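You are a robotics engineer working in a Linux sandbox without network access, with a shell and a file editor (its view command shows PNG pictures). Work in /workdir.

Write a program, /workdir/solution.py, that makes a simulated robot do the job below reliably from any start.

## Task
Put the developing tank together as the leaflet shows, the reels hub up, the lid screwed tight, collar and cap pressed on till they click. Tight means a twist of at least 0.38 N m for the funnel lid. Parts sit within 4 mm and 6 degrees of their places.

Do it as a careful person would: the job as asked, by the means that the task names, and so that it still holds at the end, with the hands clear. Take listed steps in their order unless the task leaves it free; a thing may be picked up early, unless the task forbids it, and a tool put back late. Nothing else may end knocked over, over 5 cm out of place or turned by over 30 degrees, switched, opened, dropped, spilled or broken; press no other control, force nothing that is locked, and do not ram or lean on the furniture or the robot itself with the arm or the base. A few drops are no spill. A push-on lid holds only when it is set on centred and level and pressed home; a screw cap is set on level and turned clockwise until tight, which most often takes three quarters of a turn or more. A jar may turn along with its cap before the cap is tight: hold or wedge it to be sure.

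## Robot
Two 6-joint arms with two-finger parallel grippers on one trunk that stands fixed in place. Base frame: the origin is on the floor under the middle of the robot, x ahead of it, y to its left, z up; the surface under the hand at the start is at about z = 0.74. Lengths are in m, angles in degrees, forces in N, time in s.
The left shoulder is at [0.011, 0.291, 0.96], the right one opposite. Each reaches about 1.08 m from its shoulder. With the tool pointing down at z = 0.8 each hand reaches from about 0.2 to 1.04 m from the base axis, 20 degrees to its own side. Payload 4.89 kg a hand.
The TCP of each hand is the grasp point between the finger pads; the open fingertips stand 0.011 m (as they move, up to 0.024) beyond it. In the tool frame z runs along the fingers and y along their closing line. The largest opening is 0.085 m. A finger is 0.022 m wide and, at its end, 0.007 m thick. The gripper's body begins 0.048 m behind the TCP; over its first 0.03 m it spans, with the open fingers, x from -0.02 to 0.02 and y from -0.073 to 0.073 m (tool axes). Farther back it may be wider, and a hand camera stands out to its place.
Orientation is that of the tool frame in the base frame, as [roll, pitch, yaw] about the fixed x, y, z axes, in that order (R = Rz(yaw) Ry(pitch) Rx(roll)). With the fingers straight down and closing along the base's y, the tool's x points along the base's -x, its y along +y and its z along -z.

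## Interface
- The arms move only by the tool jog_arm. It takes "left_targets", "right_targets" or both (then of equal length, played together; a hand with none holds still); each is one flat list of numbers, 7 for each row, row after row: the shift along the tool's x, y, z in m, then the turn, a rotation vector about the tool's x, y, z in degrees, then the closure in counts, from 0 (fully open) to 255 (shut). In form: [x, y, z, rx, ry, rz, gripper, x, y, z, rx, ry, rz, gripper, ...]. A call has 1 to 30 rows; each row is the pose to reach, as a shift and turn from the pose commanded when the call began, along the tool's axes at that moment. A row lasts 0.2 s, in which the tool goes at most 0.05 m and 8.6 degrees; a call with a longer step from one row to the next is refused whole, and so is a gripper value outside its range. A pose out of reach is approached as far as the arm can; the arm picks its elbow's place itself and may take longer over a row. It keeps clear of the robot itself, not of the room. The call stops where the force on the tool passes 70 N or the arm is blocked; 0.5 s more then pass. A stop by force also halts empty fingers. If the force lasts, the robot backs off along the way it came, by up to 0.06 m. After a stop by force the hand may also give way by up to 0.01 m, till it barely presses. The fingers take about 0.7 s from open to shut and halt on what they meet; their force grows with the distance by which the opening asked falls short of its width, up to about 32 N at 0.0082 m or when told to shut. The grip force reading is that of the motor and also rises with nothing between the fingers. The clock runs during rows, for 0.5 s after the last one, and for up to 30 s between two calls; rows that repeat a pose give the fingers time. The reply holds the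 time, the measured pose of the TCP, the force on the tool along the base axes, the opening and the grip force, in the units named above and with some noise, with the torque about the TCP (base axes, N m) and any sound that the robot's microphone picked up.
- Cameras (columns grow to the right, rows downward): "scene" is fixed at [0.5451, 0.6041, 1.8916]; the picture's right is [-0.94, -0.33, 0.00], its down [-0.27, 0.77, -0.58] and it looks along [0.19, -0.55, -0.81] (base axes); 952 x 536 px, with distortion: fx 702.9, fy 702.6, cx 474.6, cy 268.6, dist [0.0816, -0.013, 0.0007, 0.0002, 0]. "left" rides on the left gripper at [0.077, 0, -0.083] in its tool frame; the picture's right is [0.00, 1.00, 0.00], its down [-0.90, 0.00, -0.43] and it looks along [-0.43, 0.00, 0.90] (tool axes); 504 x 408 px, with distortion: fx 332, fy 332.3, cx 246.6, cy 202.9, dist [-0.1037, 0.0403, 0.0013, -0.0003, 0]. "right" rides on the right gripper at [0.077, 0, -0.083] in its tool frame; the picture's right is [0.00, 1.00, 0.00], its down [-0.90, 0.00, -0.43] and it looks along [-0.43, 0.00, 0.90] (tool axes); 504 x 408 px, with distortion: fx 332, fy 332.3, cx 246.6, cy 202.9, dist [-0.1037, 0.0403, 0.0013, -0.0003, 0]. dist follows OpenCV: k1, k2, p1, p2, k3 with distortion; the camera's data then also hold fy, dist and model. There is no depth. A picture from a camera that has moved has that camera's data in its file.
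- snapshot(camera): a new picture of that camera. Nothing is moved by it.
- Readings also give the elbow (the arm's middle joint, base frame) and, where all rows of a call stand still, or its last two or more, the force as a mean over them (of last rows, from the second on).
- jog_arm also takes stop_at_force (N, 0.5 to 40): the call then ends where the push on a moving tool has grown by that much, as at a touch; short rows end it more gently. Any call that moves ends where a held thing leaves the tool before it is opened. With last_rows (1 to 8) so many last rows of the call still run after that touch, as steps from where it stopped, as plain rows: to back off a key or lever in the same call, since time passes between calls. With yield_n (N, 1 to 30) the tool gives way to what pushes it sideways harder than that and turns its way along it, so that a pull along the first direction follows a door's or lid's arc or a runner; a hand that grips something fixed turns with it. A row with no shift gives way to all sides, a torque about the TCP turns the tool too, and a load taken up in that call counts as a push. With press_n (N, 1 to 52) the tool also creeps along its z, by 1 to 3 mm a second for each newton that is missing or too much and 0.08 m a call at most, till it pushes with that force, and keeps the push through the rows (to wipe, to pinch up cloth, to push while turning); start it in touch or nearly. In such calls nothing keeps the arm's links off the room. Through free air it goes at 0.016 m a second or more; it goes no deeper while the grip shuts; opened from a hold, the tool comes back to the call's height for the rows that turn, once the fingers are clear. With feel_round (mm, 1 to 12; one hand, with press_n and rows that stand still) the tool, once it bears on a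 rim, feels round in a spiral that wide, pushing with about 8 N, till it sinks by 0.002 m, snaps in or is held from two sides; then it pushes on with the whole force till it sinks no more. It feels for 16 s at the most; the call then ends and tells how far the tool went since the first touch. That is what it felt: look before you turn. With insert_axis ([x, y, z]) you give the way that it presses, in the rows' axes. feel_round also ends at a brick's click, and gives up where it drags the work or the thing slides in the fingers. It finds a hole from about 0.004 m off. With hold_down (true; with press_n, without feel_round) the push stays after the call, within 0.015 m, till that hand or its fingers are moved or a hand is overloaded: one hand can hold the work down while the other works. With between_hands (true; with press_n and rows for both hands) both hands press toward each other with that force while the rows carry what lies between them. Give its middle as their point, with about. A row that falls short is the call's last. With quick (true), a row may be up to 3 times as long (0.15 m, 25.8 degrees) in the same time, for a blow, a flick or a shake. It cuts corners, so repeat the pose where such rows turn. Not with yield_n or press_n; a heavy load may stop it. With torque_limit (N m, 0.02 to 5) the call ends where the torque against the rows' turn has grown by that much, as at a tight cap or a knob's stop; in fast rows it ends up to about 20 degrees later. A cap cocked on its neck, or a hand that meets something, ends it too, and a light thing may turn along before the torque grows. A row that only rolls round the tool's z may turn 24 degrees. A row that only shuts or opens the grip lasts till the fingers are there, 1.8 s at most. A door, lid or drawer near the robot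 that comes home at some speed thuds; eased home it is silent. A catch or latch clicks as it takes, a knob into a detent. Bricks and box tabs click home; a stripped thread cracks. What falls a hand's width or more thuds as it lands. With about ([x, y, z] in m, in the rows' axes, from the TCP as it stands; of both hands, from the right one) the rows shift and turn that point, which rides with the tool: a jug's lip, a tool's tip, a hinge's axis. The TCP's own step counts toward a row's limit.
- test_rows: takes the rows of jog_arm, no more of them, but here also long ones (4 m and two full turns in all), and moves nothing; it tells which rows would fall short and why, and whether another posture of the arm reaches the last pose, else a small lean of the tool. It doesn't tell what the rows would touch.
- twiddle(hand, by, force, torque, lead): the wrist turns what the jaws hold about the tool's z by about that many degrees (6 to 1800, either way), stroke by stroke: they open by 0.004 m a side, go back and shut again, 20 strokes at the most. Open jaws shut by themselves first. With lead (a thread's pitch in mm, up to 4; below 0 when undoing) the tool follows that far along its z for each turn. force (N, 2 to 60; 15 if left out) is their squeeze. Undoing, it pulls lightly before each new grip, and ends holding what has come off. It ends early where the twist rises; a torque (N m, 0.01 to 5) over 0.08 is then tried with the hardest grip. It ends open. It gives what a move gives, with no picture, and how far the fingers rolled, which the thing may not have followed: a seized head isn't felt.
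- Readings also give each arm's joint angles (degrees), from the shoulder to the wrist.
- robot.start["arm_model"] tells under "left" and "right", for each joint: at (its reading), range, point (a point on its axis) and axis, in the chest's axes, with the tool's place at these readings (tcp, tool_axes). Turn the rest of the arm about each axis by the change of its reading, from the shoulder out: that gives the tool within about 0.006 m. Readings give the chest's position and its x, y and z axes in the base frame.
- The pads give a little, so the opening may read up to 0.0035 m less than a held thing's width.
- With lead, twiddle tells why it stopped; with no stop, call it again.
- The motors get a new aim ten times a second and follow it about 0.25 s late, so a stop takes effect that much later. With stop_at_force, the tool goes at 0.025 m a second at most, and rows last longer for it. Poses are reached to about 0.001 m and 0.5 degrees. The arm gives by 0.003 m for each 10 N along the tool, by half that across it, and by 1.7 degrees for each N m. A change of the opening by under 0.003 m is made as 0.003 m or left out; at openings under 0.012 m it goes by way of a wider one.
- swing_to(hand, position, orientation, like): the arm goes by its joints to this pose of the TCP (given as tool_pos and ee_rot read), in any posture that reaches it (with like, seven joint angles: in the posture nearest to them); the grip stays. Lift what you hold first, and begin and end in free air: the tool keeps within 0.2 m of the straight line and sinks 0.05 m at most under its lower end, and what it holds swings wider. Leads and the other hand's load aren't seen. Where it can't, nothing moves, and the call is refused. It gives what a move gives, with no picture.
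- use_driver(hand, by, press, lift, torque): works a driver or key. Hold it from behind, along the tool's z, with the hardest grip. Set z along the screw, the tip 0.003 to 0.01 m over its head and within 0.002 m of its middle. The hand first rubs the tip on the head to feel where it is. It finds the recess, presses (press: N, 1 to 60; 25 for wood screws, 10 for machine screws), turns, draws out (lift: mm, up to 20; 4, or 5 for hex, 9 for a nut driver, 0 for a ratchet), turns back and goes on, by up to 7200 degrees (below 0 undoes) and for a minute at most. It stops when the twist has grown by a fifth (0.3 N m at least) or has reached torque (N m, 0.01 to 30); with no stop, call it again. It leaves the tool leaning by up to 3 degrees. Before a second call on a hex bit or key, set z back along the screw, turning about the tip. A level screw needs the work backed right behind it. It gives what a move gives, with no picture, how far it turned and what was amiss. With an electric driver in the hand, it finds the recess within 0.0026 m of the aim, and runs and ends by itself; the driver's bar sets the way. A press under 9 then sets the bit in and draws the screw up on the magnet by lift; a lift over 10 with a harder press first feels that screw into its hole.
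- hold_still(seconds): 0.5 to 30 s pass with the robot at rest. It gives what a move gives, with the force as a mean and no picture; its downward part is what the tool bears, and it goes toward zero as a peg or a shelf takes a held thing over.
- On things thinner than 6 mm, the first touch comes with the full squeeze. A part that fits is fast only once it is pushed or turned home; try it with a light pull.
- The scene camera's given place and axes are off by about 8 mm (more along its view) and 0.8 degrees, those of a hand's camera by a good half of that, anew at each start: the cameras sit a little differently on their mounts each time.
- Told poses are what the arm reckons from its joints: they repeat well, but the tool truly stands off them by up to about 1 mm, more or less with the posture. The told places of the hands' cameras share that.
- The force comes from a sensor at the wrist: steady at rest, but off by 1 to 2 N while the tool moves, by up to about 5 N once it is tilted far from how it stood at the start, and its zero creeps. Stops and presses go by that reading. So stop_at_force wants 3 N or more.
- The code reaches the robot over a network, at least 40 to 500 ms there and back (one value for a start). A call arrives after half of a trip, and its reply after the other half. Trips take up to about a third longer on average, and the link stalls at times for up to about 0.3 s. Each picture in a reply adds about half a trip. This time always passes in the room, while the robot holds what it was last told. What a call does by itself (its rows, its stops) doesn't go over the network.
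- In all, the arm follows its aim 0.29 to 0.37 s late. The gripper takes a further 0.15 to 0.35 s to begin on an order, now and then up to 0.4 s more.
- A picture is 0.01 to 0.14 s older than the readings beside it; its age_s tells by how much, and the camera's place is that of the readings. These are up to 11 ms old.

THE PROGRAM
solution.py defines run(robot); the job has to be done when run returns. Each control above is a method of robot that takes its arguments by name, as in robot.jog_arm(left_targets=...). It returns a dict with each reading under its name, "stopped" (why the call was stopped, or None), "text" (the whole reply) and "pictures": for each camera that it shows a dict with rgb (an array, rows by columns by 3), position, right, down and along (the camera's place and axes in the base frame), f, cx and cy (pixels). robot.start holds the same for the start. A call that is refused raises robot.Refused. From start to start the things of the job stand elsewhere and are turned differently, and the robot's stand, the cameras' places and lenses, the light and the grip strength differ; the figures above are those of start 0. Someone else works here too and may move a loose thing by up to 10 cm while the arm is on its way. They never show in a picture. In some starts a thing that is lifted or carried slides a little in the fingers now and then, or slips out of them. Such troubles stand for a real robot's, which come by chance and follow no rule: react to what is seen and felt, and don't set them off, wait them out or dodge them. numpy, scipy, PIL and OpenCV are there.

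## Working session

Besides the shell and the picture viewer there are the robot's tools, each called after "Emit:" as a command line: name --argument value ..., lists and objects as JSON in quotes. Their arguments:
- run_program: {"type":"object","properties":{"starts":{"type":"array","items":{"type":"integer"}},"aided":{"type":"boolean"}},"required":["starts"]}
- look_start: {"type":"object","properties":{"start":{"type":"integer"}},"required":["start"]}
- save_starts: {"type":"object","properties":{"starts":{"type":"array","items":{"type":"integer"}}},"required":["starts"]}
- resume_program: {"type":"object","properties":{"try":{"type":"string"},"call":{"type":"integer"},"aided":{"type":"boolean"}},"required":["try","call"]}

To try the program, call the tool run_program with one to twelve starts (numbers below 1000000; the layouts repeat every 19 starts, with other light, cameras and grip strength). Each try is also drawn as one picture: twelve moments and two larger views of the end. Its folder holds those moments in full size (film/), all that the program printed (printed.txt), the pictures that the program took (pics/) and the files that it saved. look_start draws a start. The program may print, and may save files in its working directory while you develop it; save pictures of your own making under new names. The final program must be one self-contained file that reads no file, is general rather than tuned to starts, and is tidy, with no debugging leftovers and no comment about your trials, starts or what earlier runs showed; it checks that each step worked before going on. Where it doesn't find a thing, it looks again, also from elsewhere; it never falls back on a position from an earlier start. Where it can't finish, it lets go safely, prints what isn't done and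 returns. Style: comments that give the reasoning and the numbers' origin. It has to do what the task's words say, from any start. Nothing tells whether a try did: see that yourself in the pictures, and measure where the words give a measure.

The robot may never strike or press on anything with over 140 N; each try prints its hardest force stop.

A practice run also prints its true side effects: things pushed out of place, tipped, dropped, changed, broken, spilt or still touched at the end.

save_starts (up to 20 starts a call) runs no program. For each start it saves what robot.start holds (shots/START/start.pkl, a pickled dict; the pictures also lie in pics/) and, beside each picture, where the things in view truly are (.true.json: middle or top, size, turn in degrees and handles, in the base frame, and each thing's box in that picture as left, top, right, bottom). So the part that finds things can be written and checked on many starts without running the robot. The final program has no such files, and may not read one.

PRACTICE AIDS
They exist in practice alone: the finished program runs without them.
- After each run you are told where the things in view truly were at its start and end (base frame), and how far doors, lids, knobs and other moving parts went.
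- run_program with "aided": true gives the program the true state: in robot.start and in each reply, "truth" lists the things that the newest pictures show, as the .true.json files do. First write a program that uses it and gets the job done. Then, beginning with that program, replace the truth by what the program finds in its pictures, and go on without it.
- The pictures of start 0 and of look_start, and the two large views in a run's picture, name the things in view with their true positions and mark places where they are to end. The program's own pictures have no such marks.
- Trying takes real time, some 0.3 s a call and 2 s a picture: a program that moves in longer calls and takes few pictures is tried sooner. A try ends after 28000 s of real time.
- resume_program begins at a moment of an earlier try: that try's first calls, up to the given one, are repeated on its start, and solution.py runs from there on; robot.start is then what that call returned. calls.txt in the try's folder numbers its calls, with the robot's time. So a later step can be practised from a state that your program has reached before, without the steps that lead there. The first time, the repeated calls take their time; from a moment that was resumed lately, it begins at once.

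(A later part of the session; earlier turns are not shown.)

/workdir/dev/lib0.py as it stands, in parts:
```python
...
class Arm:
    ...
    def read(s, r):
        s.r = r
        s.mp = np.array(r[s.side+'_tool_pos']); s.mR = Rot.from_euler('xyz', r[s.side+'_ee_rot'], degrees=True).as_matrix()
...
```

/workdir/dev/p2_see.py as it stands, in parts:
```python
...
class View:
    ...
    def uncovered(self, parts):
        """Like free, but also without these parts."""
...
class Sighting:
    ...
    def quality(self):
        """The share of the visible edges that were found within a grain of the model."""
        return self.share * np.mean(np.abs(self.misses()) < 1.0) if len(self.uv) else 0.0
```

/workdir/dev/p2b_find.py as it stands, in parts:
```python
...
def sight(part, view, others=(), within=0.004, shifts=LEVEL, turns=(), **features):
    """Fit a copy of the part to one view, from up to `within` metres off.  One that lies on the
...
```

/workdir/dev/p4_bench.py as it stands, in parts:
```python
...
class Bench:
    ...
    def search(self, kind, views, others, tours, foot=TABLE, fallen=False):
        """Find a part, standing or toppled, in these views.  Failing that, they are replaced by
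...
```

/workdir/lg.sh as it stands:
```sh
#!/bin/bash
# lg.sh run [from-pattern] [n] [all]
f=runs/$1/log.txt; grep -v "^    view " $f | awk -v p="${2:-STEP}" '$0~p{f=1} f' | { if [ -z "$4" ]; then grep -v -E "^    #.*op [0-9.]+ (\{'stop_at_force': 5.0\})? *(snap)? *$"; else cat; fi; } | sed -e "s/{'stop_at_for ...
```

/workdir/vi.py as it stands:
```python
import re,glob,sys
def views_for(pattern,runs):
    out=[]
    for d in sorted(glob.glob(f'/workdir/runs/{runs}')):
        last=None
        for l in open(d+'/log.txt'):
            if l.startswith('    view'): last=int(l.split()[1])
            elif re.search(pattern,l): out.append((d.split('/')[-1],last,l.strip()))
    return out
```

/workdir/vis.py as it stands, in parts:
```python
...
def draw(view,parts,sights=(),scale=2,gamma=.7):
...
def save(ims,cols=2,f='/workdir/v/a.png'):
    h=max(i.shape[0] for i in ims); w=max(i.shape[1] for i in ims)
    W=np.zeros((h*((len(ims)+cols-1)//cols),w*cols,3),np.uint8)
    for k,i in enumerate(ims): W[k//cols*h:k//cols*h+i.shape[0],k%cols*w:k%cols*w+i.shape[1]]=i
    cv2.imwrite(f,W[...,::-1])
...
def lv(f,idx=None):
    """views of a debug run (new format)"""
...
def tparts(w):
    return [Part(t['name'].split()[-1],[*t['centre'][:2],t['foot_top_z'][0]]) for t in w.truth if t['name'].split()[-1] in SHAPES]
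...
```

Emit:
run_program --starts '[19,21,22,24,25,26,27,28,29,30,31,32]' --aided true

```text
start 19: the program ran to its end; ended at 369 s after 182 calls; force stops 0; side effects: none; picture: runs/024_start19/film.png
truly, at the start (base frame, m): developing tank middle [0.739, -0.211, 0.813], turned 2.0 degrees; centre column middle [0.999, -0.111, 0.807], turned -41.0 degrees; film reel middle [0.832, -0.001, 0.767], turned -129.0 degrees; film reel middle [0.791, 0.171, 0.767], turned 11.0 degrees; stirring rod middle [0.885, -0.162, 0.773], turned 125.0 degrees; reel collar middle [0.715, 0.027, 0.746], turned 151.0 degrees; funnel lid middle [0.973, -0.274, 0.762], turned 17.0 degrees; tank cap middle [0.695, -0.064, 0.748], turned -34.0 degrees; rod holder middle [0.77, -0.39, 0.755], turned -90.0 degrees
truly, at the end (base frame, m): developing tank middle [0.741, -0.21, 0.813], turned 1.0 degrees; film reel middle [0.742, -0.209, 0.829], turned -4.0 degrees; reel collar middle [0.742, -0.209, 0.863], turned 138.0 degrees; funnel lid middle [0.741, -0.21, 0.894], turned 29.0 degrees; tank cap middle [0.741, -0.21, 0.912], turned -4.0 degrees; rod holder middle [0.77, -0.39, 0.755], turned -90.0 degrees
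Trying again: the reel wasn't seen where it had been
The tank is put together.

start 21: the program ran to its end; ended at 341 s after 173 calls; force stops 0; side effects: none; picture: runs/024_start21/film.png
truly, at the start (base frame, m): developing tank middle [0.893, 0.176, 0.813], turned 6.0 degrees; centre column middle [0.884, 0.335, 0.807], turned -52.0 degrees; film reel middle [0.7, 0.443, 0.767], turned 41.0 degrees; film reel middle [0.726, 0.231, 0.767], turned 110.0 degrees; stirring rod middle [0.899, -0.15, 0.773], turned -4.0 degrees; reel collar middle [1.011, 0.411, 0.746], turned 102.0 degrees; funnel lid middle [0.791, 0.03, 0.762], turned 78.0 degrees; tank cap middle [0.685, -0.216, 0.748], turned -178.0 degrees; rod holder middle [0.77, -0.19, 0.755], turned -90.0 degrees
truly, at the end (base frame, m): developing tank middle [0.852, 0.457, 0.813], turned 7.0 degrees; funnel lid middle [0.852, 0.457, 0.894], turned -173.0 degrees; tank cap middle [0.852, 0.457, 0.912], turned 114.0 degrees
The tank is put together.

start 22: the program ran to its end; ended at 385 s after 175 calls; force stops 0; side effects: none; picture: runs/024_start22/film.png
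truly, at the start (base frame, m): developing tank middle [0.796, -0.108, 0.813], turned 82.0 degrees; centre column middle [0.943, -0.043, 0.807], turned 136.0 degrees; film reel middle [0.904, 0.332, 0.767], turned 106.0 degrees; film reel middle [0.878, 0.108, 0.767], turned 171.0 degrees; stirring rod middle [0.666, -0.312, 0.773], turned -98.0 degrees; reel collar middle [0.749, -0.282, 0.746], turned 41.0 degrees; funnel lid middle [0.912, -0.358, 0.762], turned -26.0 degrees; tank cap middle [0.672, -0.046, 0.748], turned 175.0 degrees; rod holder middle [0.77, -0.39, 0.755], turned -90.0 degrees
truly, at the end (base frame, m): developing tank middle [0.797, -0.11, 0.813], turned 88.0 degrees; film reel middle [0.797, -0.111, 0.829], turned 136.0 degrees; funnel lid middle [0.797, -0.11, 0.894], turned 89.0 degrees; tank cap middle [0.797, -0.11, 0.912], turned -161.0 degrees; rod holder middle [0.77, -0.39, 0.755], turned -90.0 degrees
The tank is put together.

start 24: the program ran to its end; ended at 551 s after 237 calls; force stops 0; side effects: none; picture: runs/024_start24/film.png
truly, at the start (base frame, m): developing tank middle [0.765, 0.021, 0.813], turned -169.0 degrees; centre column middle [0.971, -0.128, 0.807], turned -175.0 degrees; film reel middle [0.906, 0.342, 0.767], turned 57.0 degrees; film reel middle [0.687, 0.275, 0.767], turned 11.0 degrees; stirring rod middle [0.945, -0.402, 0.773], turned 32.0 degrees; reel collar middle [0.984, 0.02, 0.746], turned 136.0 degrees; funnel lid middle [0.803, -0.163, 0.762], turned -60.0 degrees; tank cap middle [0.675, -0.187, 0.748], turned 165.0 degrees; rod holder middle [0.77, -0.39, 0.755], turned -90.0 degrees
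truly, at the end (base frame, m): developing tank middle [0.764, 0.025, 0.813], turned -165.0 degrees; funnel lid middle [0.764, 0.025, 0.894], turned 65.0 degrees; tank cap middle [0.764, 0.025, 0.912], turned 155.0 degrees; rod holder middle [0.77, -0.39, 0.755], turned -90.0 degrees
Trying again: the rod slipped out of the fingers
Trying again: the rod wasn't seen where it had been
The tank is put together.

start 25: the program ran to its end; ended at 440 s after 199 calls; force stops 0; side effects: none; picture: runs/024_start25/film.png
truly, at the start (base frame, m): developing tank middle [0.733, -0.117, 0.813], turned 173.0 degrees; centre column middle [0.891, 0.158, 0.807], turned 56.0 degrees; film reel middle [0.952, -0.059, 0.767], turned -112.0 degrees; film reel middle [0.867, 0.316, 0.767], turned 64.0 degrees; stirring rod middle [0.661, -0.337, 0.773], turned 3.0 degrees; reel collar middle [0.738, 0.135, 0.746], turned 46.0 degrees; funnel lid middle [0.888, -0.265, 0.762], turned 9.0 degrees; tank cap middle [0.694, -0.236, 0.748], turned 83.0 degrees; rod holder middle [0.77, -0.34, 0.755], turned -90.0 degrees
truly, at the end (base frame, m): developing tank middle [0.735, -0.117, 0.813], turned 176.0 degrees; stirring rod middle [0.795, -0.184, 0.749], turned 41.0 degrees; funnel lid middle [0.735, -0.117, 0.894], turned 107.0 degrees; tank cap middle [0.694, -0.236, 0.748], turned 83.0 degrees
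Trying again: the column slipped out of the fingers
Trying again: the reel wasn't seen where it had been
Trying again: the rod slipped out of the fingers
Stopped, because the rod can't be found. Not fitted: rod, cap

start 26: the program ran to its end; ended at 406 s after 185 calls; force stops 0; side effects: none; picture: runs/024_start26/film.png
truly, at the start (base frame, m): developing tank middle [0.679, -0.053, 0.813], turned -73.0 degrees; centre column middle [0.889, -0.056, 0.807], turned -77.0 degrees; film reel middle [0.86, 0.196, 0.767], turned 106.0 degrees; film reel middle [0.728, 0.305, 0.767], turned -19.0 degrees; stirring rod middle [0.784, -0.217, 0.773], turned -66.0 degrees; reel collar middle [0.911, 0.352, 0.746], turned -97.0 degrees; funnel lid middle [0.921, -0.258, 0.762], turned -66.0 degrees; tank cap middle [0.859, 0.063, 0.748], turned 16.0 degrees; rod holder middle [0.776, -0.257, 0.755], turned -93.0 degrees
truly, at the end (base frame, m): developing tank middle [0.685, -0.052, 0.813], turned -71.0 degrees; funnel lid middle [0.685, -0.052, 0.894], turned -52.0 degrees; tank cap middle [0.685, -0.052, 0.912], turned -2.0 degrees
Trying again: the rod wasn't seen where it had been
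The tank is put together.

start 27: the program ran to its end; ended at 446 s after 170 calls; force stops 0; side effects: none; picture: runs/024_start27/film.png
truly, at the start (base frame, m): developing tank middle [0.709, -0.057, 0.813], turned -87.0 degrees; centre column middle [0.912, 0.2, 0.807], turned 88.0 degrees; film reel middle [0.859, 0.402, 0.767], turned -164.0 degrees; film reel middle [0.871, 0.075, 0.767], turned 89.0 degrees; stirring rod middle [0.824, -0.223, 0.773], turned -169.0 degrees; reel collar middle [0.803, 0.297, 0.746], turned -38.0 degrees; funnel lid middle [0.912, -0.124, 0.762], turned 15.0 degrees; tank cap middle [0.665, 0.133, 0.748], turned -72.0 degrees; rod holder middle [0.77, -0.29, 0.755], turned -90.0 degrees
truly, at the end (base frame, m): developing tank middle [0.709, -0.068, 0.813], turned -100.0 degrees; stirring rod middle [0.824, -0.223, 0.773], turned -169.0 degrees; funnel lid middle [0.709, -0.068, 0.895], turned -8.0 degrees; tank cap middle [0.665, 0.133, 0.748], turned -72.0 degrees
Trying again: the tank wasn't seen where it had been
Stopped, because the lid didn't come tight. Not fitted: lid, rod, cap

start 28: the program ran to its end; ended at 223 s after 82 calls; force stops 0; side effects: dt column on the floor; picture: runs/024_start28/film.png
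truly, at the start (base frame, m): developing tank middle [0.878, 0.212, 0.813], turned 13.0 degrees; centre column middle [0.666, 0.131, 0.807], turned 142.0 degrees; film reel middle [0.896, 0.488, 0.767], turned -24.0 degrees; film reel middle [0.726, 0.481, 0.767], turned -144.0 degrees; stirring rod middle [0.805, 0.062, 0.773], turned 82.0 degrees; reel collar middle [0.908, 0.378, 0.746], turned 97.0 degrees; funnel lid middle [0.885, -0.078, 0.762], turned 91.0 degrees; tank cap middle [0.719, 0.016, 0.748], turned 168.0 degrees; rod holder middle [0.77, -0.19, 0.755], turned -90.0 degrees
truly, at the end (base frame, m): developing tank middle [0.878, 0.212, 0.813], turned 13.0 degrees; centre column middle [0.408, 0.016, 0.02], turned 8.0 degrees; film reel middle [0.896, 0.488, 0.767], turned -24.0 degrees; film reel middle [0.726, 0.481, 0.767], turned -144.0 degrees; stirring rod middle [0.805, 0.062, 0.773], turned 82.0 degrees; reel collar middle [0.908, 0.378, 0.746], turned 97.0 degrees; funnel lid middle [0.885, -0.078, 0.762], turned 91.0 degrees; tank cap middle [0.719, 0.016, 0.748], turned 168.0 degrees
Trying again: the column slipped out of the fingers
Stopped, because the column can't be found. Not fitted: column, reel, reel, collar, lid, rod, cap

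start 29: the program ran to its end; ended at 543 s after 242 calls; force stops 0; side effects: none; picture: runs/024_start29/film.png
truly, at the start (base frame, m): developing tank middle [0.855, 0.073, 0.813], turned -143.0 degrees; centre column middle [0.685, 0.014, 0.807], turned 13.0 degrees; film reel middle [0.899, 0.239, 0.767], turned -9.0 degrees; film reel middle [0.772, 0.338, 0.767], turned -77.0 degrees; stirring rod middle [0.95, -0.265, 0.773], turned 171.0 degrees; reel collar middle [0.772, -0.074, 0.746], turned 25.0 degrees; funnel lid middle [0.842, -0.193, 0.762], turned 6.0 degrees; tank cap middle [0.706, -0.167, 0.748], turned 57.0 degrees; rod holder middle [0.77, -0.34, 0.755], turned -90.0 degrees
truly, at the end (base frame, m): developing tank middle [0.689, 0.246, 0.813], turned -144.0 degrees; funnel lid middle [0.689, 0.246, 0.894], turned 68.0 degrees; tank cap middle [0.689, 0.246, 0.912], turned 18.0 degrees
Trying again: the tank wasn't seen where it had been
Trying again: the reel slipped out of the fingers
Trying again: the tank wasn't seen where it had been
Trying again: the arm was stopped: stopped in row 11 (left hand): the held thing left the tool; the commanded pose is now the measured one
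Trying again: the lid slipped out of the fingers
The tank is put together.

start 30: the program ran to its end; ended at 584 s after 285 calls; force stops 2, the hardest at 70 N; side effects: none; picture: runs/024_start30/film.png
truly, at the start (base frame, m): developing tank middle [0.798, 0.106, 0.813], turned 113.0 degrees; centre column middle [0.668, 0.019, 0.807], turned -152.0 degrees; film reel middle [0.986, 0.437, 0.767], turned -167.0 degrees; film reel middle [0.775, 0.371, 0.767], turned -94.0 degrees; stirring rod middle [0.907, -0.281, 0.773], turned 159.0 degrees; reel collar middle [0.661, -0.089, 0.746], turned 44.0 degrees; funnel lid middle [0.873, -0.158, 0.762], turned 73.0 degrees; tank cap middle [0.698, -0.196, 0.748], turned 163.0 degrees; rod holder middle [0.77, -0.29, 0.755], turned -90.0 degrees
truly, at the end (base frame, m): developing tank middle [0.744, 0.1, 0.813], turned 127.0 degrees; stirring rod middle [0.907, -0.281, 0.773], turned 159.0 degrees; funnel lid middle [0.744, 0.1, 0.895], turned 90.0 degrees; tank cap middle [0.698, -0.196, 0.748], turned 163.0 degrees
Trying again: the tank wasn't seen where it had been
Trying again: the lid isn't seen in its place
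Stopped, because the lid can't be found. Not fitted: lid, rod, cap

start 31: the program ran to its end; ended at 386 s after 174 calls; force stops 0; side effects: none; picture: runs/024_start31/film.png
truly, at the start (base frame, m): developing tank middle [0.897, -0.117, 0.813], turned 19.0 degrees; centre column middle [0.908, 0.066, 0.807], turned 50.0 degrees; film reel middle [0.901, 0.336, 0.767], turned 144.0 degrees; film reel middle [0.703, 0.097, 0.767], turned 137.0 degrees; stirring rod middle [0.86, -0.4, 0.773], turned 45.0 degrees; reel collar middle [0.827, 0.008, 0.746], turned -20.0 degrees; funnel lid middle [0.855, -0.278, 0.762], turned -75.0 degrees; tank cap middle [0.713, -0.147, 0.748], turned -32.0 degrees
truly, at the end (base frame, m): developing tank middle [0.695, -0.276, 0.813], turned 21.0 degrees; film reel middle [0.697, -0.276, 0.829], turned -159.0 degrees; reel collar middle [0.697, -0.276, 0.863], turned -66.0 degrees; funnel lid middle [0.695, -0.276, 0.894], turned -22.0 degrees; tank cap middle [0.695, -0.276, 0.912], turned -6.0 degrees
The tank is put together.

start 32: the program ran to its end; ended at 385 s after 190 calls; force stops 0; side effects: none; picture: runs/024_start32/film.png
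truly, at the start (base frame, m): developing tank middle [0.923, 0.195, 0.813], turned -170.0 degrees; centre column middle [0.778, 0.138, 0.807], turned 78.0 degrees; film reel middle [0.877, 0.422, 0.767], turned -136.0 degrees; film reel middle [0.705, 0.378, 0.767], turned 151.0 degrees; stirring rod middle [0.83, -0.367, 0.773], turned 21.0 degrees; reel collar middle [0.76, -0.019, 0.746], turned -44.0 degrees; funnel lid middle [0.907, 0.015, 0.762], turned -149.0 degrees; tank cap middle [0.836, -0.185, 0.748], turned -119.0 degrees; rod holder middle [0.77, -0.29, 0.755], turned -90.0 degrees
truly, at the end (base frame, m): developing tank middle [0.695, 0.23, 0.813], turned -168.0 degrees; funnel lid middle [0.695, 0.23, 0.894], turned -57.0 degrees; tank cap middle [0.695, 0.23, 0.912], turned -114.0 degrees
Trying again: the collar wasn't seen where it had been
The tank is put together.
```

```bash
cd /workdir; ./lg.sh 024_start27 "STEP lid" 50 all; echo; ./lg.sh 024_start30 "STEP lid" 60 all
```

```text
STEP lid
 #82 l 0.5493 0.5502 1.0987 -0.1 0.1 F [-0.2 -1. 0.1] T [ 0.14 -0.03 0.01] op 0.0356 snap
 #83 r 0.8729 -0.1367 1.0188 179.9 -0.1 F [-0.3 0. -0.4] T [-0.01 -0.05 0.01] op 0.0751 
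 #84 r 0.9105 -0.1226 0.8405 179.9 0.3 F [-0.1 -0.1 -0.4] T [ 0.02 -0.04 0.02] op 0.0751 
spot lid [0.22 0.6 0. ] 1.0 0.94 ERR [-0.67 1.09 0.85] tilt 0
 #86 r 0.9105 -0.1230 0.7807 179.9 0.2 F [-0.3 -0.5 0.2] T [ 0.07 -0.07 0.01] op 0.0751 saf5.0 
 #87 r 0.9105 -0.1229 0.7806 180.1 0.3 F [-0.5 -0.8 1.6] T [ 0.11 -0.06 0. ] op 0.0472 
gripped lid 0.0472 [-0.27 0.06 0. ] 0.74 0.93 ERR [-0.93 0.31 0.85] tilt 0
 #89 r 0.9109 -0.1219 0.7999 180.1 -0.2 F [-0.4 -1. -0.8] T [ 0.13 -0.06 -0.02] op 0.0472 
 #90 r 0.8113 -0.0084 0.9680 89.1 0.3 F [-0.1 -1. -1.2] T [ 0.16 -0.02 0. ] op 0.0472 
load lid 0.0472 [-0.01 0. -0.05] tilt 0.0 0.75 0.82 was ERR [-0.53 0.03 0.25] tilt 0
 now ERR [-0.53 0.04 0.3 ] tilt 0
spot tank [3.45 0.3 0. ] 0.31 0.43 ERR [ 3.26 1.73 -0.35] tilt 0
 #92 r 0.7095 -0.0553 1.0602 89.0 0.3 F [-0.2 -0.6 -1.5] T [ 0.1 -0.03 0.01] op 0.0472 
load lid 0.0472 [-0. 0. -0.01] tilt 0.0 0.75 0.83 was ERR [-0.33 0.14 1.5 ] tilt 0
 now ERR [-0.33 0.14 1.51] tilt 0
 #94 r 0.5501 -0.5501 1.1012 0.1 -0.2 F [ 0.2 -0.8 -0.6] T [0.13 0.03 0. ] op 0.0472 
 #95 l 0.6800 0.4209 1.0997 -0.1 -0.0 F [-0.5 -0.2 0. ] T [ 0.01 -0.05 -0.01] op 0.0356 snap
 #97 l 0.9197 0.4013 1.0699 150.0 -25.1 F [-0.9 0.7 0.8] T [-0.06 -0.05 -0.01] op 0.0356 snap
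 #99 l 0.8808 0.1005 1.0702 135.2 -24.8 F [0.1 0.4 0.6] T [-0.04 0.06 -0.03] op 0.0356 snap
 #101 l 0.6807 0.1193 1.1000 0.3 0.1 F [ 0.3 -0.2 0.1] T [0.01 0.05 0. ] op 0.0356 snap
 #103 l 0.8004 0.2499 1.0003 -90.2 -0.1 F [ 0. -0.7 0.8] T [0.1 0.01 0. ] op 0.0356 snap
 #105 l 0.5499 0.5496 1.0990 -0.0 0.1 F [-0.2 -0.5 0.2] T [ 0.07 -0.02 0.01] op 0.0356 snap
 #106 r 0.6805 -0.4194 1.1001 0.2 0.0 F [-0.2 -0.6 -1. ] T [ 0.1 -0.06 -0.01] op 0.0472 
load lid 0.0472 [0.17 0. 0.37] tilt -0.2 0.74 0.62 was ERR [-0.15 0.39 0.42] tilt 0
 now ERR [-0.23 0.39 0.05] tilt 0
 #108 r 0.9202 -0.4001 1.0703 -150.0 -24.9 F [ 1.2 -0.4 0.9] T [0. 0.24 0.02] op 0.0472 
 MOVED lid [0.928, -0.396, 1.054] tilt 25 from [0.68, -0.42, 1.082]
load lid 0.0472 [-0.41 0. -0.45] tilt 0.9 0.75 0.82 was ERR [-0.7 0.13 0.23] tilt 25
 now ERR [-0.91 0.01 0.62] tilt 25
 #110 r 0.8810 -0.1003 1.0704 -134.9 -25.0 F [1.2 0.5 1.4] T [-0.14 0.23 -0.02] op 0.0472 
 MOVED lid [0.887, -0.094, 1.054] tilt 25 from [0.812, -0.009, 0.95]
load lid 0.0472 [ 0.11 0. -0.06] tilt -0.0 0.75 0.71 was ERR [-0.42 -0.5 0.73] tilt 25
 now ERR [-0.38 -0.46 0.83] tilt 25
 #112 r 0.6800 -0.1198 1.1001 -0.2 0.2 F [ 0. -0.4 -0.8] T [ 0.06 -0.04 0.01] op 0.0472 
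load lid 0.0472 [0.18 0. 0. ] tilt -0.2 0.74 0.61 was ERR [0.3 0.06 0.56] tilt 0
 now ERR [0.21 0.06 0.56] tilt 0
 #114 r 0.7998 -0.2497 1.0002 90.1 -0.2 F [-0.4 -0.1 -0.6] T [ 0.03 -0.08 0. ] op 0.0472 
load lid 0.0472 [ 0.04 0. -0.14] tilt -0.1 0.74 0.82 was ERR [-0.12 0.39 0.66] tilt 1
 now ERR [-0.12 0.37 0.8 ] tilt 1
refound tank [-0.01 -0.44 0. ] [0. 0. 1.] ERR [-0.21 0.99 -0.35] tilt 0
SETBACK the tank wasn't seen where it had been
 #116 r 0.8219 -0.0658 0.9685 58.7 -0.1 F [-0.5 -0.1 -0.3] T [ 0.01 -0.1 0.01] op 0.0472 
load lid 0.0472 [-0.21 0. 0.05] tilt 0.3 0.75 0.73 was ERR [-0.42 0.34 1.1 ] tilt 1
 now ERR [-0.37 0.43 1.06] tilt 1
spot tank [-0.43 0.23 0. ] 0.31 0.85 ERR [-0.64 1.22 -0.35] tilt 0
 #118 r 0.7100 -0.0550 0.9384 58.7 -0.2 F [-0.2 -0.6 -0.1] T [ 0.08 -0.05 0.01] op 0.0472 
 #119 r 0.7093 -0.0553 0.9159 58.8 -0.1 F [-1.3 -0.3 -0.3] T [-0.01 -0.15 0.01] op 0.0472 saf4.0 row 12 (right hand): touch 
lowered lid 0.1354 0.138 [-1.3 -0.3 -0.3]
 #120 r 0.7092 -0.0554 0.9158 58.8 -0.0 F [-3.8 -2.1 9.3] T [ 0.02 -0.09 0.02] op 0.0472 {'press_n': 12} 

STEP lid
relay lid right 0 0 0 [ 0.75 -0.07 0.74] [0. 0. 1.]
 #94 l 0.5497 0.5498 1.1010 0.2 -0.0 F [ 0. 0.6 -0.5] T [-0.09 -0.01 0. ] op 0.0359 snap
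 #95 r 0.8715 -0.1581 0.8396 0.0 -0.3 F [0.4 0. 0.8] T [-0.02 0.06 0. ] op 0.0752 
spot lid [ 0.42 -0.17 0. ] 1.0 0.99 ERR [ 0.32 -0.14 0.85] tilt 0
 #97 r 0.8739 -0.1578 0.7798 0.0 -0.3 F [ 0. -0.1 0.4] T [ 0.01 -0.01 0.01] op 0.0752 saf5.0 
 #98 r 0.8735 -0.1573 0.7807 -0.0 -0.0 F [-0.5 0. 3.6] T [-0.32 -0.01 -0.01] op 0.0477 
gripped lid 0.0477 [ 0.17 -0.03 0. ] 0.76 0.77 ERR [0.49 0.6 0.85] tilt 0
 #100 r 0.8726 -0.1582 0.7999 -0.0 0.1 F [ 0.1 0.7 -1.2] T [-0.11 0.02 0.02] op 0.0477 
 #101 r 0.7519 -0.0720 0.8050 -0.0 0.1 F [ 0.7 0.4 -0.5] T [-0.06 0.1 0. ] op 0.0477 
load lid 0.0477 [0.08 0. 0.11] tilt -0.1 0.76 0.76 was ERR [ 0.92 -0.1 1.15] tilt 0
 now ERR [ 0.88 -0.1 1.04] tilt 0
 #103 r 0.7518 -0.0718 0.8055 -0.0 0.1 F [-0.1 -0.4 -1.1] T [ 0.04 -0.02 0. ] op 0.0477 
 #104 r 0.7521 -0.0721 0.7806 -0.0 0.1 F [0.3 0.2 0.4] T [ 0.01 -0.01 0.01] op 0.0477 saf4.0 row 6 (right hand): touch 
lowered lid -0.0002 0.005 [0.3 0.2 0.4]
 #105 r 0.7521 -0.0720 0.7806 -0.0 0.1 F [0.4 0.2 0.2] T [-0.05 0.06 0.01] op 0.0745 
 #106 r 0.7516 -0.0720 0.8413 -0.0 0.1 F [-0.2 0.1 -1. ] T [-0.03 -0.02 0.01] op 0.0745 
 #107 r 0.5491 -0.5513 1.0981 0.1 0.2 F [-0.1 0.4 0.4] T [-0.07 0. 0.01] op 0.0745 
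 #108 l 0.7531 -0.0711 0.8387 135.3 0.4 F [ 0.1 0.1 -0.2] T [-0.01 0.02 0.01] op 0.0749 snap
 MOVED lid [0.752, -0.072, 0.762] tilt 0 from [0.751, -0.072, 0.786]
spot lid [-0.67 -0.59 0. ] 1.0 0.93 ERR [-0.59 -0.78 0.85] tilt 0
 #110 l 0.7517 -0.0726 0.7805 134.8 -0.2 F [-0.1 0.1 -0.4] T [-0.03 -0.01 0. ] op 0.0749 saf5.0 snap
 #111 l 0.7516 -0.0726 0.7806 134.8 -0.2 F [ 0.1 -0.1 0.1] T [ 0.02 -0.03 -0.01] op 0.0481 snap
gripped lid 0.0481 [-0.18 -0.21 0. ] 0.76 0.63 ERR [-0.53 -0.76 0.85] tilt 0
 #113 l 0.7518 -0.0728 0.8004 134.8 -0.2 F [ 0.2 0.5 -1.5] T [-0.08 0.02 -0.01] op 0.0481 snap
 #114 l 0.7033 0.0486 0.9676 146.4 -0.1 F [ 0. 0.4 -0.9] T [-0.07 0. 0.01] op 0.0481 snap
load lid 0.0481 [ 0.29 -0. 0.04] tilt -0.4 0.75 0.91 was ERR [ 0.11 -0.66 0.85] tilt 0
 now ERR [ 0.23 -0.74 0.81] tilt 0
spot tank [-0.45 -0.06 0. ] 0.14 1.0 ERR [ 0.35 -0.44 -0.35] tilt 0
 #116 l 0.7985 0.1057 1.0604 146.4 -0.1 F [ 0. 0. -0.7] T [-0.02 0. 0.02] op 0.0481 snap
load lid 0.0481 [-0.01 -0. -0.01] tilt 0.0 0.75 0.83 was ERR [ 0.45 -0.61 1.61] tilt 0
 now ERR [ 0.44 -0.61 1.62] tilt 0
 #118 l 0.6794 0.4208 1.0995 0.5 0.2 F [-0.2 -0.2 -1.1] T [ 0.03 -0.02 0.01] op 0.0481 snap
load lid 0.0481 [-0.19 -0. -0. ] tilt 0.3 0.75 0.73 was ERR [-0.63 0.03 0.72] tilt 0
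 now ERR [-0.54 0.03 0.73] tilt 0
 #120 l 0.9197 0.3991 1.0699 149.7 -25.1 F [-1.1 0. -0.7] T [-0.03 -0.09 0.1 ] op 0.0481 snap
 MOVED lid [0.926, 0.396, 1.053] tilt 25 from [0.68, 0.421, 1.081]
load lid 0.0481 [0.07 0. 0.15] tilt -0.4 0.75 0.86 was ERR [ 0.11 -0.87 0.8 ] tilt 25
 now ERR [ 0.11 -0.87 0.64] tilt 25
 #122 l 0.8795 0.1001 1.0698 135.0 -25.0 F [-0.5 0.6 -1.6] T [-0.15 -0.06 0.05] op 0.0481 snap
 MOVED lid [0.885, 0.095, 1.053] tilt 25 from [0.798, 0.106, 1.041]
load lid 0.0481 [ 0. -0. 0.09] tilt -0.2 0.75 0.8 was ERR [-0.41 -0.43 0.52] tilt 25
 now ERR [-0.44 -0.39 0.4 ] tilt 25
 #124 l 0.6795 0.1195 1.0997 0.1 0.1 F [ 0.2 0.5 -0.2] T [-0.07 0.02 0.01] op 0.0481 snap
load lid 0.0481 [-0.23 0. -0.01] tilt 0.3 0.75 0.75 was ERR [-0.3 -0.37 0.68] tilt 0
 now ERR [-0.19 -0.37 0.69] tilt 0
 #126 l 0.8003 0.2497 1.0002 -90.0 -0.0 F [ 0.5 0.3 -0.9] T [-0.05 0.07 0.01] op 0.0481 snap
load lid 0.0481 [-0.03 0. 0.01] tilt 0.0 0.76 0.91 was ERR [-0.51 -0.58 1.19] tilt 0
 now ERR [-0.51 -0.59 1.18] tilt 0
 #128 l 0.5500 0.5502 1.0995 0.2 0.1 F [-0.6 -0.3 -1.1] T [ 0.04 -0.07 0. ] op 0.0481 snap
 #129 r 0.6803 -0.4203 1.0999 0.1 0.1 F [ 0.2 -0.2 0. ] T [0.01 0.04 0.01] op 0.0745 
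 #131 r 0.9211 -0.4003 1.0696 -150.0 -25.0 F [-0.5 -0.5 0.3] T [ 0.07 -0.05 0.04] op 0.0745 
 #133 r 0.8810 -0.1001 1.0689 -135.1 -24.5 F [ 0. -1. -0.3] T [0.15 0. 0.08] op 0.0745 
 #135 r 0.6802 -0.1196 1.0995 -0.2 0.0 F [ 0.2 -0.2 0.3] T [0.02 0.02 0. ] op 0.0745 
 #137 r 0.8007 -0.2491 1.0004 90.2 0.0 F [ 0.2 0.3 -0.1] T [-0.05 0.03 0. ] op 0.0745 
refound tank [-0.34 1.65 0. ] [0. 0. 1.] ERR [ 0.45 1.27 -0.35] tilt 0
SETBACK the tank wasn't seen where it had been
 #139 r 0.5499 -0.5500 1.0991 -0.1 0.2 F [ 0.2 0.1 -0.7] T [-0.03 0.05 -0.01] op 0.0745 
 #140 l 0.8247 0.2152 0.9692 11.7 0.3 F [-0.4 0.5 -0.9] T [-0.08 -0.05 0.02] op 0.0481 snap
load lid 0.0481 [ 0.23 -0. -0.03] tilt -0.3 0.75 0.8 was ERR [ 0.02 -0.47 1.19] tilt 1
```

```bash
cd /workdir; ./lg.sh 024_start27 "#120 " 50 all | sed -e "s/op 0.0[0-9]* //" -e "s/{'press_n': /p/" -e "s/'torque_limit': /t/" | cut -c1-125; echo; ./lg.sh 024_start30 "#140 " 32 all | sed -e "s/op 0.0[0-9]* //" -e "s/{'press_n': /p/" -e "s/'torque_limit': /t/" | cut -c1-150
```

```text
 #120 r 0.7092 -0.0554 0.9158 58.8 -0.0 F [-3.8 -2.1 9.3] T [ 0.02 -0.09 0.02] p12} 
 #121 r 0.7106 -0.0541 0.9151 14.3 -0.1 F [-0.2 0.7 11.3] T [0. 0.19 0.08] p12} 
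 #122 r 0.7111 -0.0539 0.9138 14.0 0.1 F [-6.8 -0.6 49.8] T [-0.02 0.34 0.08] p50} 
 #123 r 0.7100 -0.0547 0.9121 -148.7 -0.1 F [-7.8 -0.8 47.3] T [-0.02 0.19 0.09] p50, t0.12} 
 #124 r 0.7101 -0.0552 0.9123 -148.8 0.0 F [-0.4 1.7 3.2] T [ 0.13 -0.32 0.07] 
 #125 r 0.7088 -0.0556 0.9339 -148.8 0.4 F [-0.3 -0.6 -4.7] T [ 0.09 -0.07 -0.01] 
 #126 r 0.7091 -0.0556 0.9344 -148.8 0.4 F [-0.6 -0.4 -0.4] T [ 0.07 -0.1 0. ] 
 #127 r 0.7095 -0.0548 0.9346 67.3 -0.1 F [ 0.2 -0.2 -0.3] T [0.03 0. 0. ] 
 #128 r 0.7088 -0.0550 0.9349 178.7 -0.0 F [-0.4 -0.1 0.1] T [ 0.02 -0.08 -0.02] 
 #129 r 0.7095 -0.0539 0.9405 178.7 -0.4 F [0. 1.5 9.4] T [ 0.18 0.03 -0.02] 
 #130 r 0.7097 -0.0537 0.9401 178.7 -0.8 F [-5.4 -0.7 50.3] T [ 0.15 0.4 -0.04] p50} 
 #131 r 0.7136 -0.0544 0.9403 165.4 -0.7 F [ 0.1 -0.1 4.5] T [ 0. -0.06 -0.02] p50, t0.12} row 5 (right hand): the torque gre
 #132 r 0.7143 -0.0538 0.9400 166.0 -0.9 F [-7.2 -4.5 49.9] T [ 0. 0.43 -0.05] p50} 
 #133 r 0.7166 -0.0542 0.9399 160.1 -0.6 F [-4.1 -4.5 50.1] T [0.06 0.23 0.05] p50} 
 #134 r 0.7181 -0.0548 0.9396 154.4 -0.3 F [-2. -6.2 49.3] T [ 0.16 -0.05 0.1 ] p50} 
 #135 r 0.7194 -0.0549 0.9397 148.4 -0.6 F [ 1.3 -8.2 49.6] T [ 0.08 -0.03 0.17] p50} 
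 #136 r 0.7197 -0.0550 0.9396 142.4 -0.0 F [ 2.2 -5.4 49.4] T [ 0. -0.17 0.16] p50} 
 #137 r 0.7193 -0.0515 0.9397 -27.5 -0.3 F [-1.7 3.1 49.2] T [ 0.18 -0.17 0.18] p50, t0.12} 
 #138 r 0.7171 -0.0516 0.9393 -149.2 -0.0 F [-2.7 1.4 49.5] T [ 0.2 -0.05 0.12] p50, t0.12} 
 #139 r 0.7166 -0.0530 0.9401 -149.7 0.7 F [0.7 2.7 5.4] T [ 0.05 -0.04 0. ] 
 #140 r 0.7165 -0.0529 0.9620 -149.2 0.5 F [-0.1 -1.5 -1. ] T [ 0.22 -0.02 -0.01] row 1 (right hand): the held thing left the
 #141 r 0.7165 -0.0530 0.9620 -149.2 0.5 F [-0.1 -1.3 -0.7] T [ 0.19 -0.05 -0.01] 
 #142 r 0.7164 -0.0525 0.9629 67.0 0.0 F [-0.8 -0.8 -0.9] T [ 0.13 -0.15 0. ] 
 #143 r 0.7161 -0.0531 0.9627 178.9 0.1 F [-0.8 -0.4 -0.8] T [ 0.06 -0.14 0. ] 
 #144 r 0.7160 -0.0530 0.9626 178.9 0.1 F [-0.5 -0.4 -0.9] T [ 0.07 -0.08 0.01] 
 #145 r 0.7163 -0.0526 0.9399 178.9 -0.3 F [-4.2 -1.8 24.6] T [-0.01 0.05 0. ] p50} 
 #146 r 0.7172 -0.0524 0.9402 176.8 -0.2 F [-1.7 -1.6 3. ] T [ 0.15 -0.07 -0.01] p50, t0.12} row 3 (right hand): the torque g
 #147 r 0.7173 -0.0520 0.9397 177.4 -1.0 F [-7. -3.1 49.5] T [ 0.13 0.22 -0.01] p50} 
 #148 r 0.7185 -0.0512 0.9395 171.7 -0.2 F [-7.9 -2.3 51.7] T [0.05 0.1 0.2 ] p50} 
 #149 r 0.7188 -0.0511 0.9395 165.9 -0.3 F [-4.9 -3.1 48.7] T [0.13 0.08 0.17] p50} 
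 #150 r 0.7196 -0.0508 0.9394 159.4 -0.1 F [-5.5 -2.8 49.3] T [0.01 0.04 0.09] p50} 
 #151 r 0.7199 -0.0509 0.9394 153.7 0.1 F [-4.2 -2.7 49.7] T [-0.02 0.1 0.17] p50} 
 #152 r 0.7215 -0.0508 0.9397 -16.3 0.2 F [-1.5 -2.1 50.7] T [0.17 0.15 0.16] p50, t0.12} 
 #153 r 0.7216 -0.0509 0.9396 -149.1 -0.0 F [-2.3 -0.8 50.1] T [ 0.06 -0.13 0.1 ] p50, t0.12} 
 #154 r 0.7197 -0.0518 0.9400 -149.2 0.9 F [1.4 0.2 5.5] T [ 0.2 -0.07 -0.01] 
 #155 r 0.7211 -0.0511 0.9634 -149.2 0.2 F [-1.1 -0.9 0.1] T [ 0.13 -0.2 -0.01] 
 #156 r 0.7211 -0.0512 0.9640 -149.2 0.2 F [-1. -0.8 0.1] T [ 0.12 -0.17 -0.03] 
 #157 r 0.7219 -0.0509 0.9649 66.9 -0.1 F [-0.2 -0.6 0. ] T [ 0.09 -0.08 0.01] 
 #158 r 0.7210 -0.0505 0.9650 178.9 -0.1 F [-0.2 -0.9 0.2] T [ 0.13 -0.05 -0.02] 
 #159 r 0.7210 -0.0505 0.9650 178.8 -0.1 F [-0.3 -1. 0.2] T [ 0.13 -0.07 -0.01] 
 #160 r 0.7208 -0.0501 0.9400 178.8 -0.2 F [-3. -2.2 22. ] T [0.07 0.15 0.02] p50} 
 #161 r 0.7221 -0.0502 0.9402 168.6 -0.3 F [-1.9 -2. 3.7] T [ 0.17 -0.01 0. ] p50, t0.12} row 3 (right hand): the torque grew
 #162 r 0.7230 -0.0494 0.9395 168.9 -0.8 F [-8. -3.2 49.9] T [ 0.02 0.31 -0.02] p50} 
 #163 r 0.7239 -0.0489 0.9396 163.0 0.2 F [-8.1 -5. 48.1] T [0.09 0.23 0.11] p50} 
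 #164 r 0.7237 -0.0493 0.9395 157.1 -0.4 F [-5.6 -4.5 49.5] T [-0.09 0.24 0.13] p50} 
 #165 r 0.7240 -0.0494 0.9394 151.1 -0.3 F [-5. -3.6 50.4] T [0.01 0.1 0.15] p50} 
 #166 r 0.7245 -0.0491 0.9395 145.1 -0.1 F [-5.3 -3. 49.1] T [-0.07 0.13 0.06] p50} 
 #167 r 0.7247 -0.0492 0.9400 144.9 0.3 F [ 1. -1.7 4.9] T [ 0.07 -0.11 0. ] 
 #168 r 0.7233 -0.0488 0.9633 144.9 -0.0 F [ 0.2 -1.8 -0.7] T [ 0.24 0.01 -0.02] 
 #169 r 0.7234 -0.0488 0.9636 144.9 -0.0 F [ 0. -1.9 -0.5] T [ 0.25 -0.02 -0.01] 

 #140 l 0.8247 0.2152 0.9692 11.7 0.3 F [-0.4 0.5 -0.9] T [-0.08 -0.05 0.02] snap
load lid 0.0481 [ 0.23 -0. -0.03] tilt -0.3 0.75 0.8 was ERR [ 0.02 -0.47 1.19] tilt 1
 now ERR [-0.09 -0.49 1.22] tilt 1
spot tank [-0.25 -1.64 0. ] 0.14 1.0 ERR [ 0.2 -0.36 -0.35] tilt 0
 #142 l 0.7980 0.1067 0.9392 11.7 0.6 F [-0.3 0.3 -0.6] T [-0.05 -0.03 -0.01] snap
 #143 l 0.7981 0.1071 0.9162 11.7 0.6 F [ 1.3 0.7 -0.4] T [-0.08 -0.01 0.03] saf4.0 row 12 (left hand): touch 
lowered lid 0.1352 0.138 [ 1.3 0.7 -0.4]
 #144 l 0.7983 0.1072 0.9160 11.7 0.6 F [-1.4 1.3 10.4] T [-0.03 0.08 0.03] p12} 
 #145 l 0.7990 0.1071 0.9154 -33.1 0.8 F [ 2.6 1. 11.8] T [-0.2 0.12 0.1 ] p12} 
 #146 l 0.7991 0.1069 0.9141 -33.4 1.0 F [-5.3 3.9 50.2] T [-0.04 0.37 0.02] p50} 
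 #147 l 0.8003 0.1064 0.9123 -181.0 0.1 F [-4.4 2.5 48.9] T [-0.17 0.15 0.09] p50, t0.12} 
 #148 l 0.8004 0.1064 0.9125 -181.1 0.6 F [0.1 0.1 6.5] T [-0.25 -0.25 0.05] 
 #149 l 0.8000 0.1070 0.9356 -181.1 0.6 F [ 0.1 0.3 -3.9] T [-0.05 0.03 0. ] 
 #150 l 0.8002 0.1070 0.9356 -181.1 0.6 F [ 0. 0.3 -0.3] T [-0.05 0. 0.01] 
 #151 l 0.7993 0.1065 0.9365 34.9 0.6 F [ 0. 0.4 -0.3] T [-0.07 0. 0.01] 
 #152 l 0.7995 0.1063 0.9362 146.7 0.7 F [ 0.1 0.6 -0.7] T [-0.1 0.02 0. ] 
 #153 l 0.8002 0.1072 0.9408 146.7 0.4 F [0.6 1. 6.4] T [0. 0.01 0. ] 
 #154 l 0.8006 0.1070 0.9403 146.7 -0.6 F [-5.8 3.4 50.2] T [-0.01 0. 0.01] p50} 
 #155 l 0.8023 0.1041 0.9408 99.1 0.4 F [-2.3 0. 3.1] T [-0.03 -0.02 0. ] p50, t0.12} row 9 (left hand): the torque grew by the amount asked 
 #156 l 0.8027 0.1040 0.9404 99.0 -0.0 F [-7.9 0.7 49.6] T [ 0.03 0.05 -0.02] p50} 
 #157 l 0.8033 0.1030 0.9402 93.3 0.7 F [-7.6 0.3 50.9] T [-0.05 0.22 0.08] p50} 
 #158 l 0.8034 0.1030 0.9401 87.4 0.5 F [-7.2 -0.3 51.1] T [0. 0.23 0.13] p50} 
 #159 l 0.8033 0.1030 0.9401 81.2 0.6 F [-6.6 -0.7 50.6] T [-0.07 0.16 0.13] p50} 
 #160 l 0.8036 0.1029 0.9401 75.2 0.5 F [-6.1 -0.7 50.8] T [-0.05 0.18 0.14] p50} 
 #161 l 0.8049 0.1011 0.9407 52.2 0.1 F [-1.6 1.2 2.3] T [-0.07 0.02 0.01] p50, t0.12} row 5 (left hand): the held thing left the tool 
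 #162 l 0.8052 0.1010 0.9402 52.1 0.4 F [-6.2 2.1 50.2] T [-0.19 0.35 -0.02] p50} 
 #163 l 0.8058 0.1003 0.9404 46.4 0.6 F [-6.8 -0.4 49.2] T [-0.2 0.44 0.11] p50} 
 #164 l 0.8065 0.0994 0.9403 40.5 0.5 F [-5.5 -2.3 50.6] T [-0.28 0.43 0.11] p50} 
 #165 l 0.8068 0.0987 0.9401 34.5 0.6 F [-2.5 -2.2 50.5] T [-0.23 0.43 0.13] p50} 
 #166 l 0.8072 0.0983 0.9400 28.3 0.3 F [-2.3 -4.2 50.2] T [-0.36 0.45 0.15] p50} 
 #167 l 0.8052 0.0996 0.9404 -141.5 -0.1 F [-9.6 -2.5 49.4] T [0.12 0.33 0.16] p50, t0.12} 
 #168 l 0.8069 0.1007 0.9409 -144.9 0.3 F [ 0.2 -0.2 2.6] T [-0.06 0. 0.01] p50, t0.12} row 3 (left hand): the torque grew by the amount asked 
```

```bash
cd /workdir; python3 - <<'EOF'
from vi import *
import re
for r in views_for(r'^spot tank','02[34]*'):
    m=re.search(r'\] +([0-9.]+) ([0-9.]+) ERR',r[2])
    if m and (float(m[1])<.28 or float(m[2])<.62): print(r)
EOF
grep -h "^spot tank" runs/02[34]*/log.txt | wc -l
```

```text
('023_start20', 10, 'spot tank [ 0.7  -1.49  0.  ] 0.8 0.54 ERR [ 1.18 -1.32 -0.35] tilt 0')
('023_start23', 47, 'spot tank [-0.59  0.62  0.  ] 0.27 0.72 ERR [-0.84  1.4  -0.35] tilt 0')
('024_start21', 34, 'spot tank [-0.78  0.12  0.  ] 0.22 0.93 ERR [ 0.25  0.9  -0.35] tilt 0')
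('024_start22', 37, 'spot tank [-0.93  0.57  0.  ] 0.23 1.0 ERR [-0.52  0.5  -0.35] tilt 0')
('024_start24', 30, 'spot tank [-0.23 -0.75  0.  ] 0.71 0.54 ERR [ 0.26 -1.29 -0.35] tilt 0')
('024_start24', 34, 'spot tank [ 0.42 -0.21  0.  ] 0.24 0.88 ERR [ 0.67 -0.68 -0.35] tilt 0')
('024_start25', 29, 'spot tank [-0.51  0.25  0.  ] 0.44 0.59 ERR [ 0.25  0.28 -0.35] tilt 0')
('024_start26', 31, 'spot tank [ 1.21 -1.76  0.  ] 0.33 0.5 ERR [ 1.51 -1.55 -0.35] tilt 0')
('024_start27', 28, 'spot tank [3.45 0.3  0.  ] 0.31 0.43 ERR [ 3.26  1.73 -0.35] tilt 0')
('024_start29', 15, 'spot tank [0. 0. 0.] 1.0 0.0 ERR [ 30.21 -64.1   -0.35] tilt 0')
('024_start29', 24, 'spot tank [-0.61  0.08  0.  ] 0.72 0.61 ERR [-0.11 -0.32 -0.35] tilt 0')
('024_start29', 28, 'spot tank [ 2.93 -2.67  0.  ] 0.6 0.44 ERR [ 3.21 -2.57 -0.35] tilt 0')
('024_start29', 57, 'spot tank [-3.41  0.52  0.  ] 0.24 0.56 ERR [-2.49  0.54 -0.35] tilt 0')
('024_start29', 58, 'spot tank [ 1.41 -0.45  0.  ] 0.24 0.5 ERR [-1.08  0.09 -0.35] tilt 0')
('024_start30', 34, 'spot tank [-0.45 -0.06  0.  ] 0.14 1.0 ERR [ 0.35 -0.44 -0.35] tilt 0')
('024_start30', 46, 'spot tank [-0.25 -1.64  0.  ] 0.14 1.0 ERR [ 0.2  -0.36 -0.35] tilt 0')
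('024_start31', 37, 'spot tank [0.41 2.31 0.  ] 0.38 0.58 ERR [ 1.47  1.61 -0.35] tilt 0')
78
```

```bash
cd /workdir; cat > t18.py <<'EOF'
import sys
exec(open('vis.py').read().split("if __name__")[0])
ims=[]
for a in sys.argv[1:]:
    run,i=a.split(':'); w=lv(run,[int(i)])[int(i)]; P=tparts(w); p=[q for q in P if q.kind=='tank'][0]
    P=[q for q in P if not (w.load and q.kind==w.load.kind and q.p[2]>.88)]
    if w.load: w.free=w.uncovered([w.load])
    s=sight(p,w,[q for q in P if q is not p],.007)
    print(a,(s.part.p-p.p)*1e3,round(s.shown,2),round(s.share,2),round(s.quality(),2))
    ims.append(cv2.resize(draw(w,[p],[s],gamma=.6),None,fx=.63,fy=.63,interpolation=cv2.INTER_AREA))
save(ims)
EOF
python3 t18.py 024_start27:28 024_start30:34 024_start29:28 024_start26:31
```

```text
024_start27:28 [1.5095 0.1131 0.    ] 0.3 0.79 0.58
024_start30:34 [ 0.3676 -0.4148  0.    ] 0.14 1.0 1.0
024_start29:28 [ 0.065  -1.2832  0.    ] 0.53 0.66 0.6
024_start26:31 [-0.4941 -0.5289  0.    ] 0.34 0.55 0.5
```

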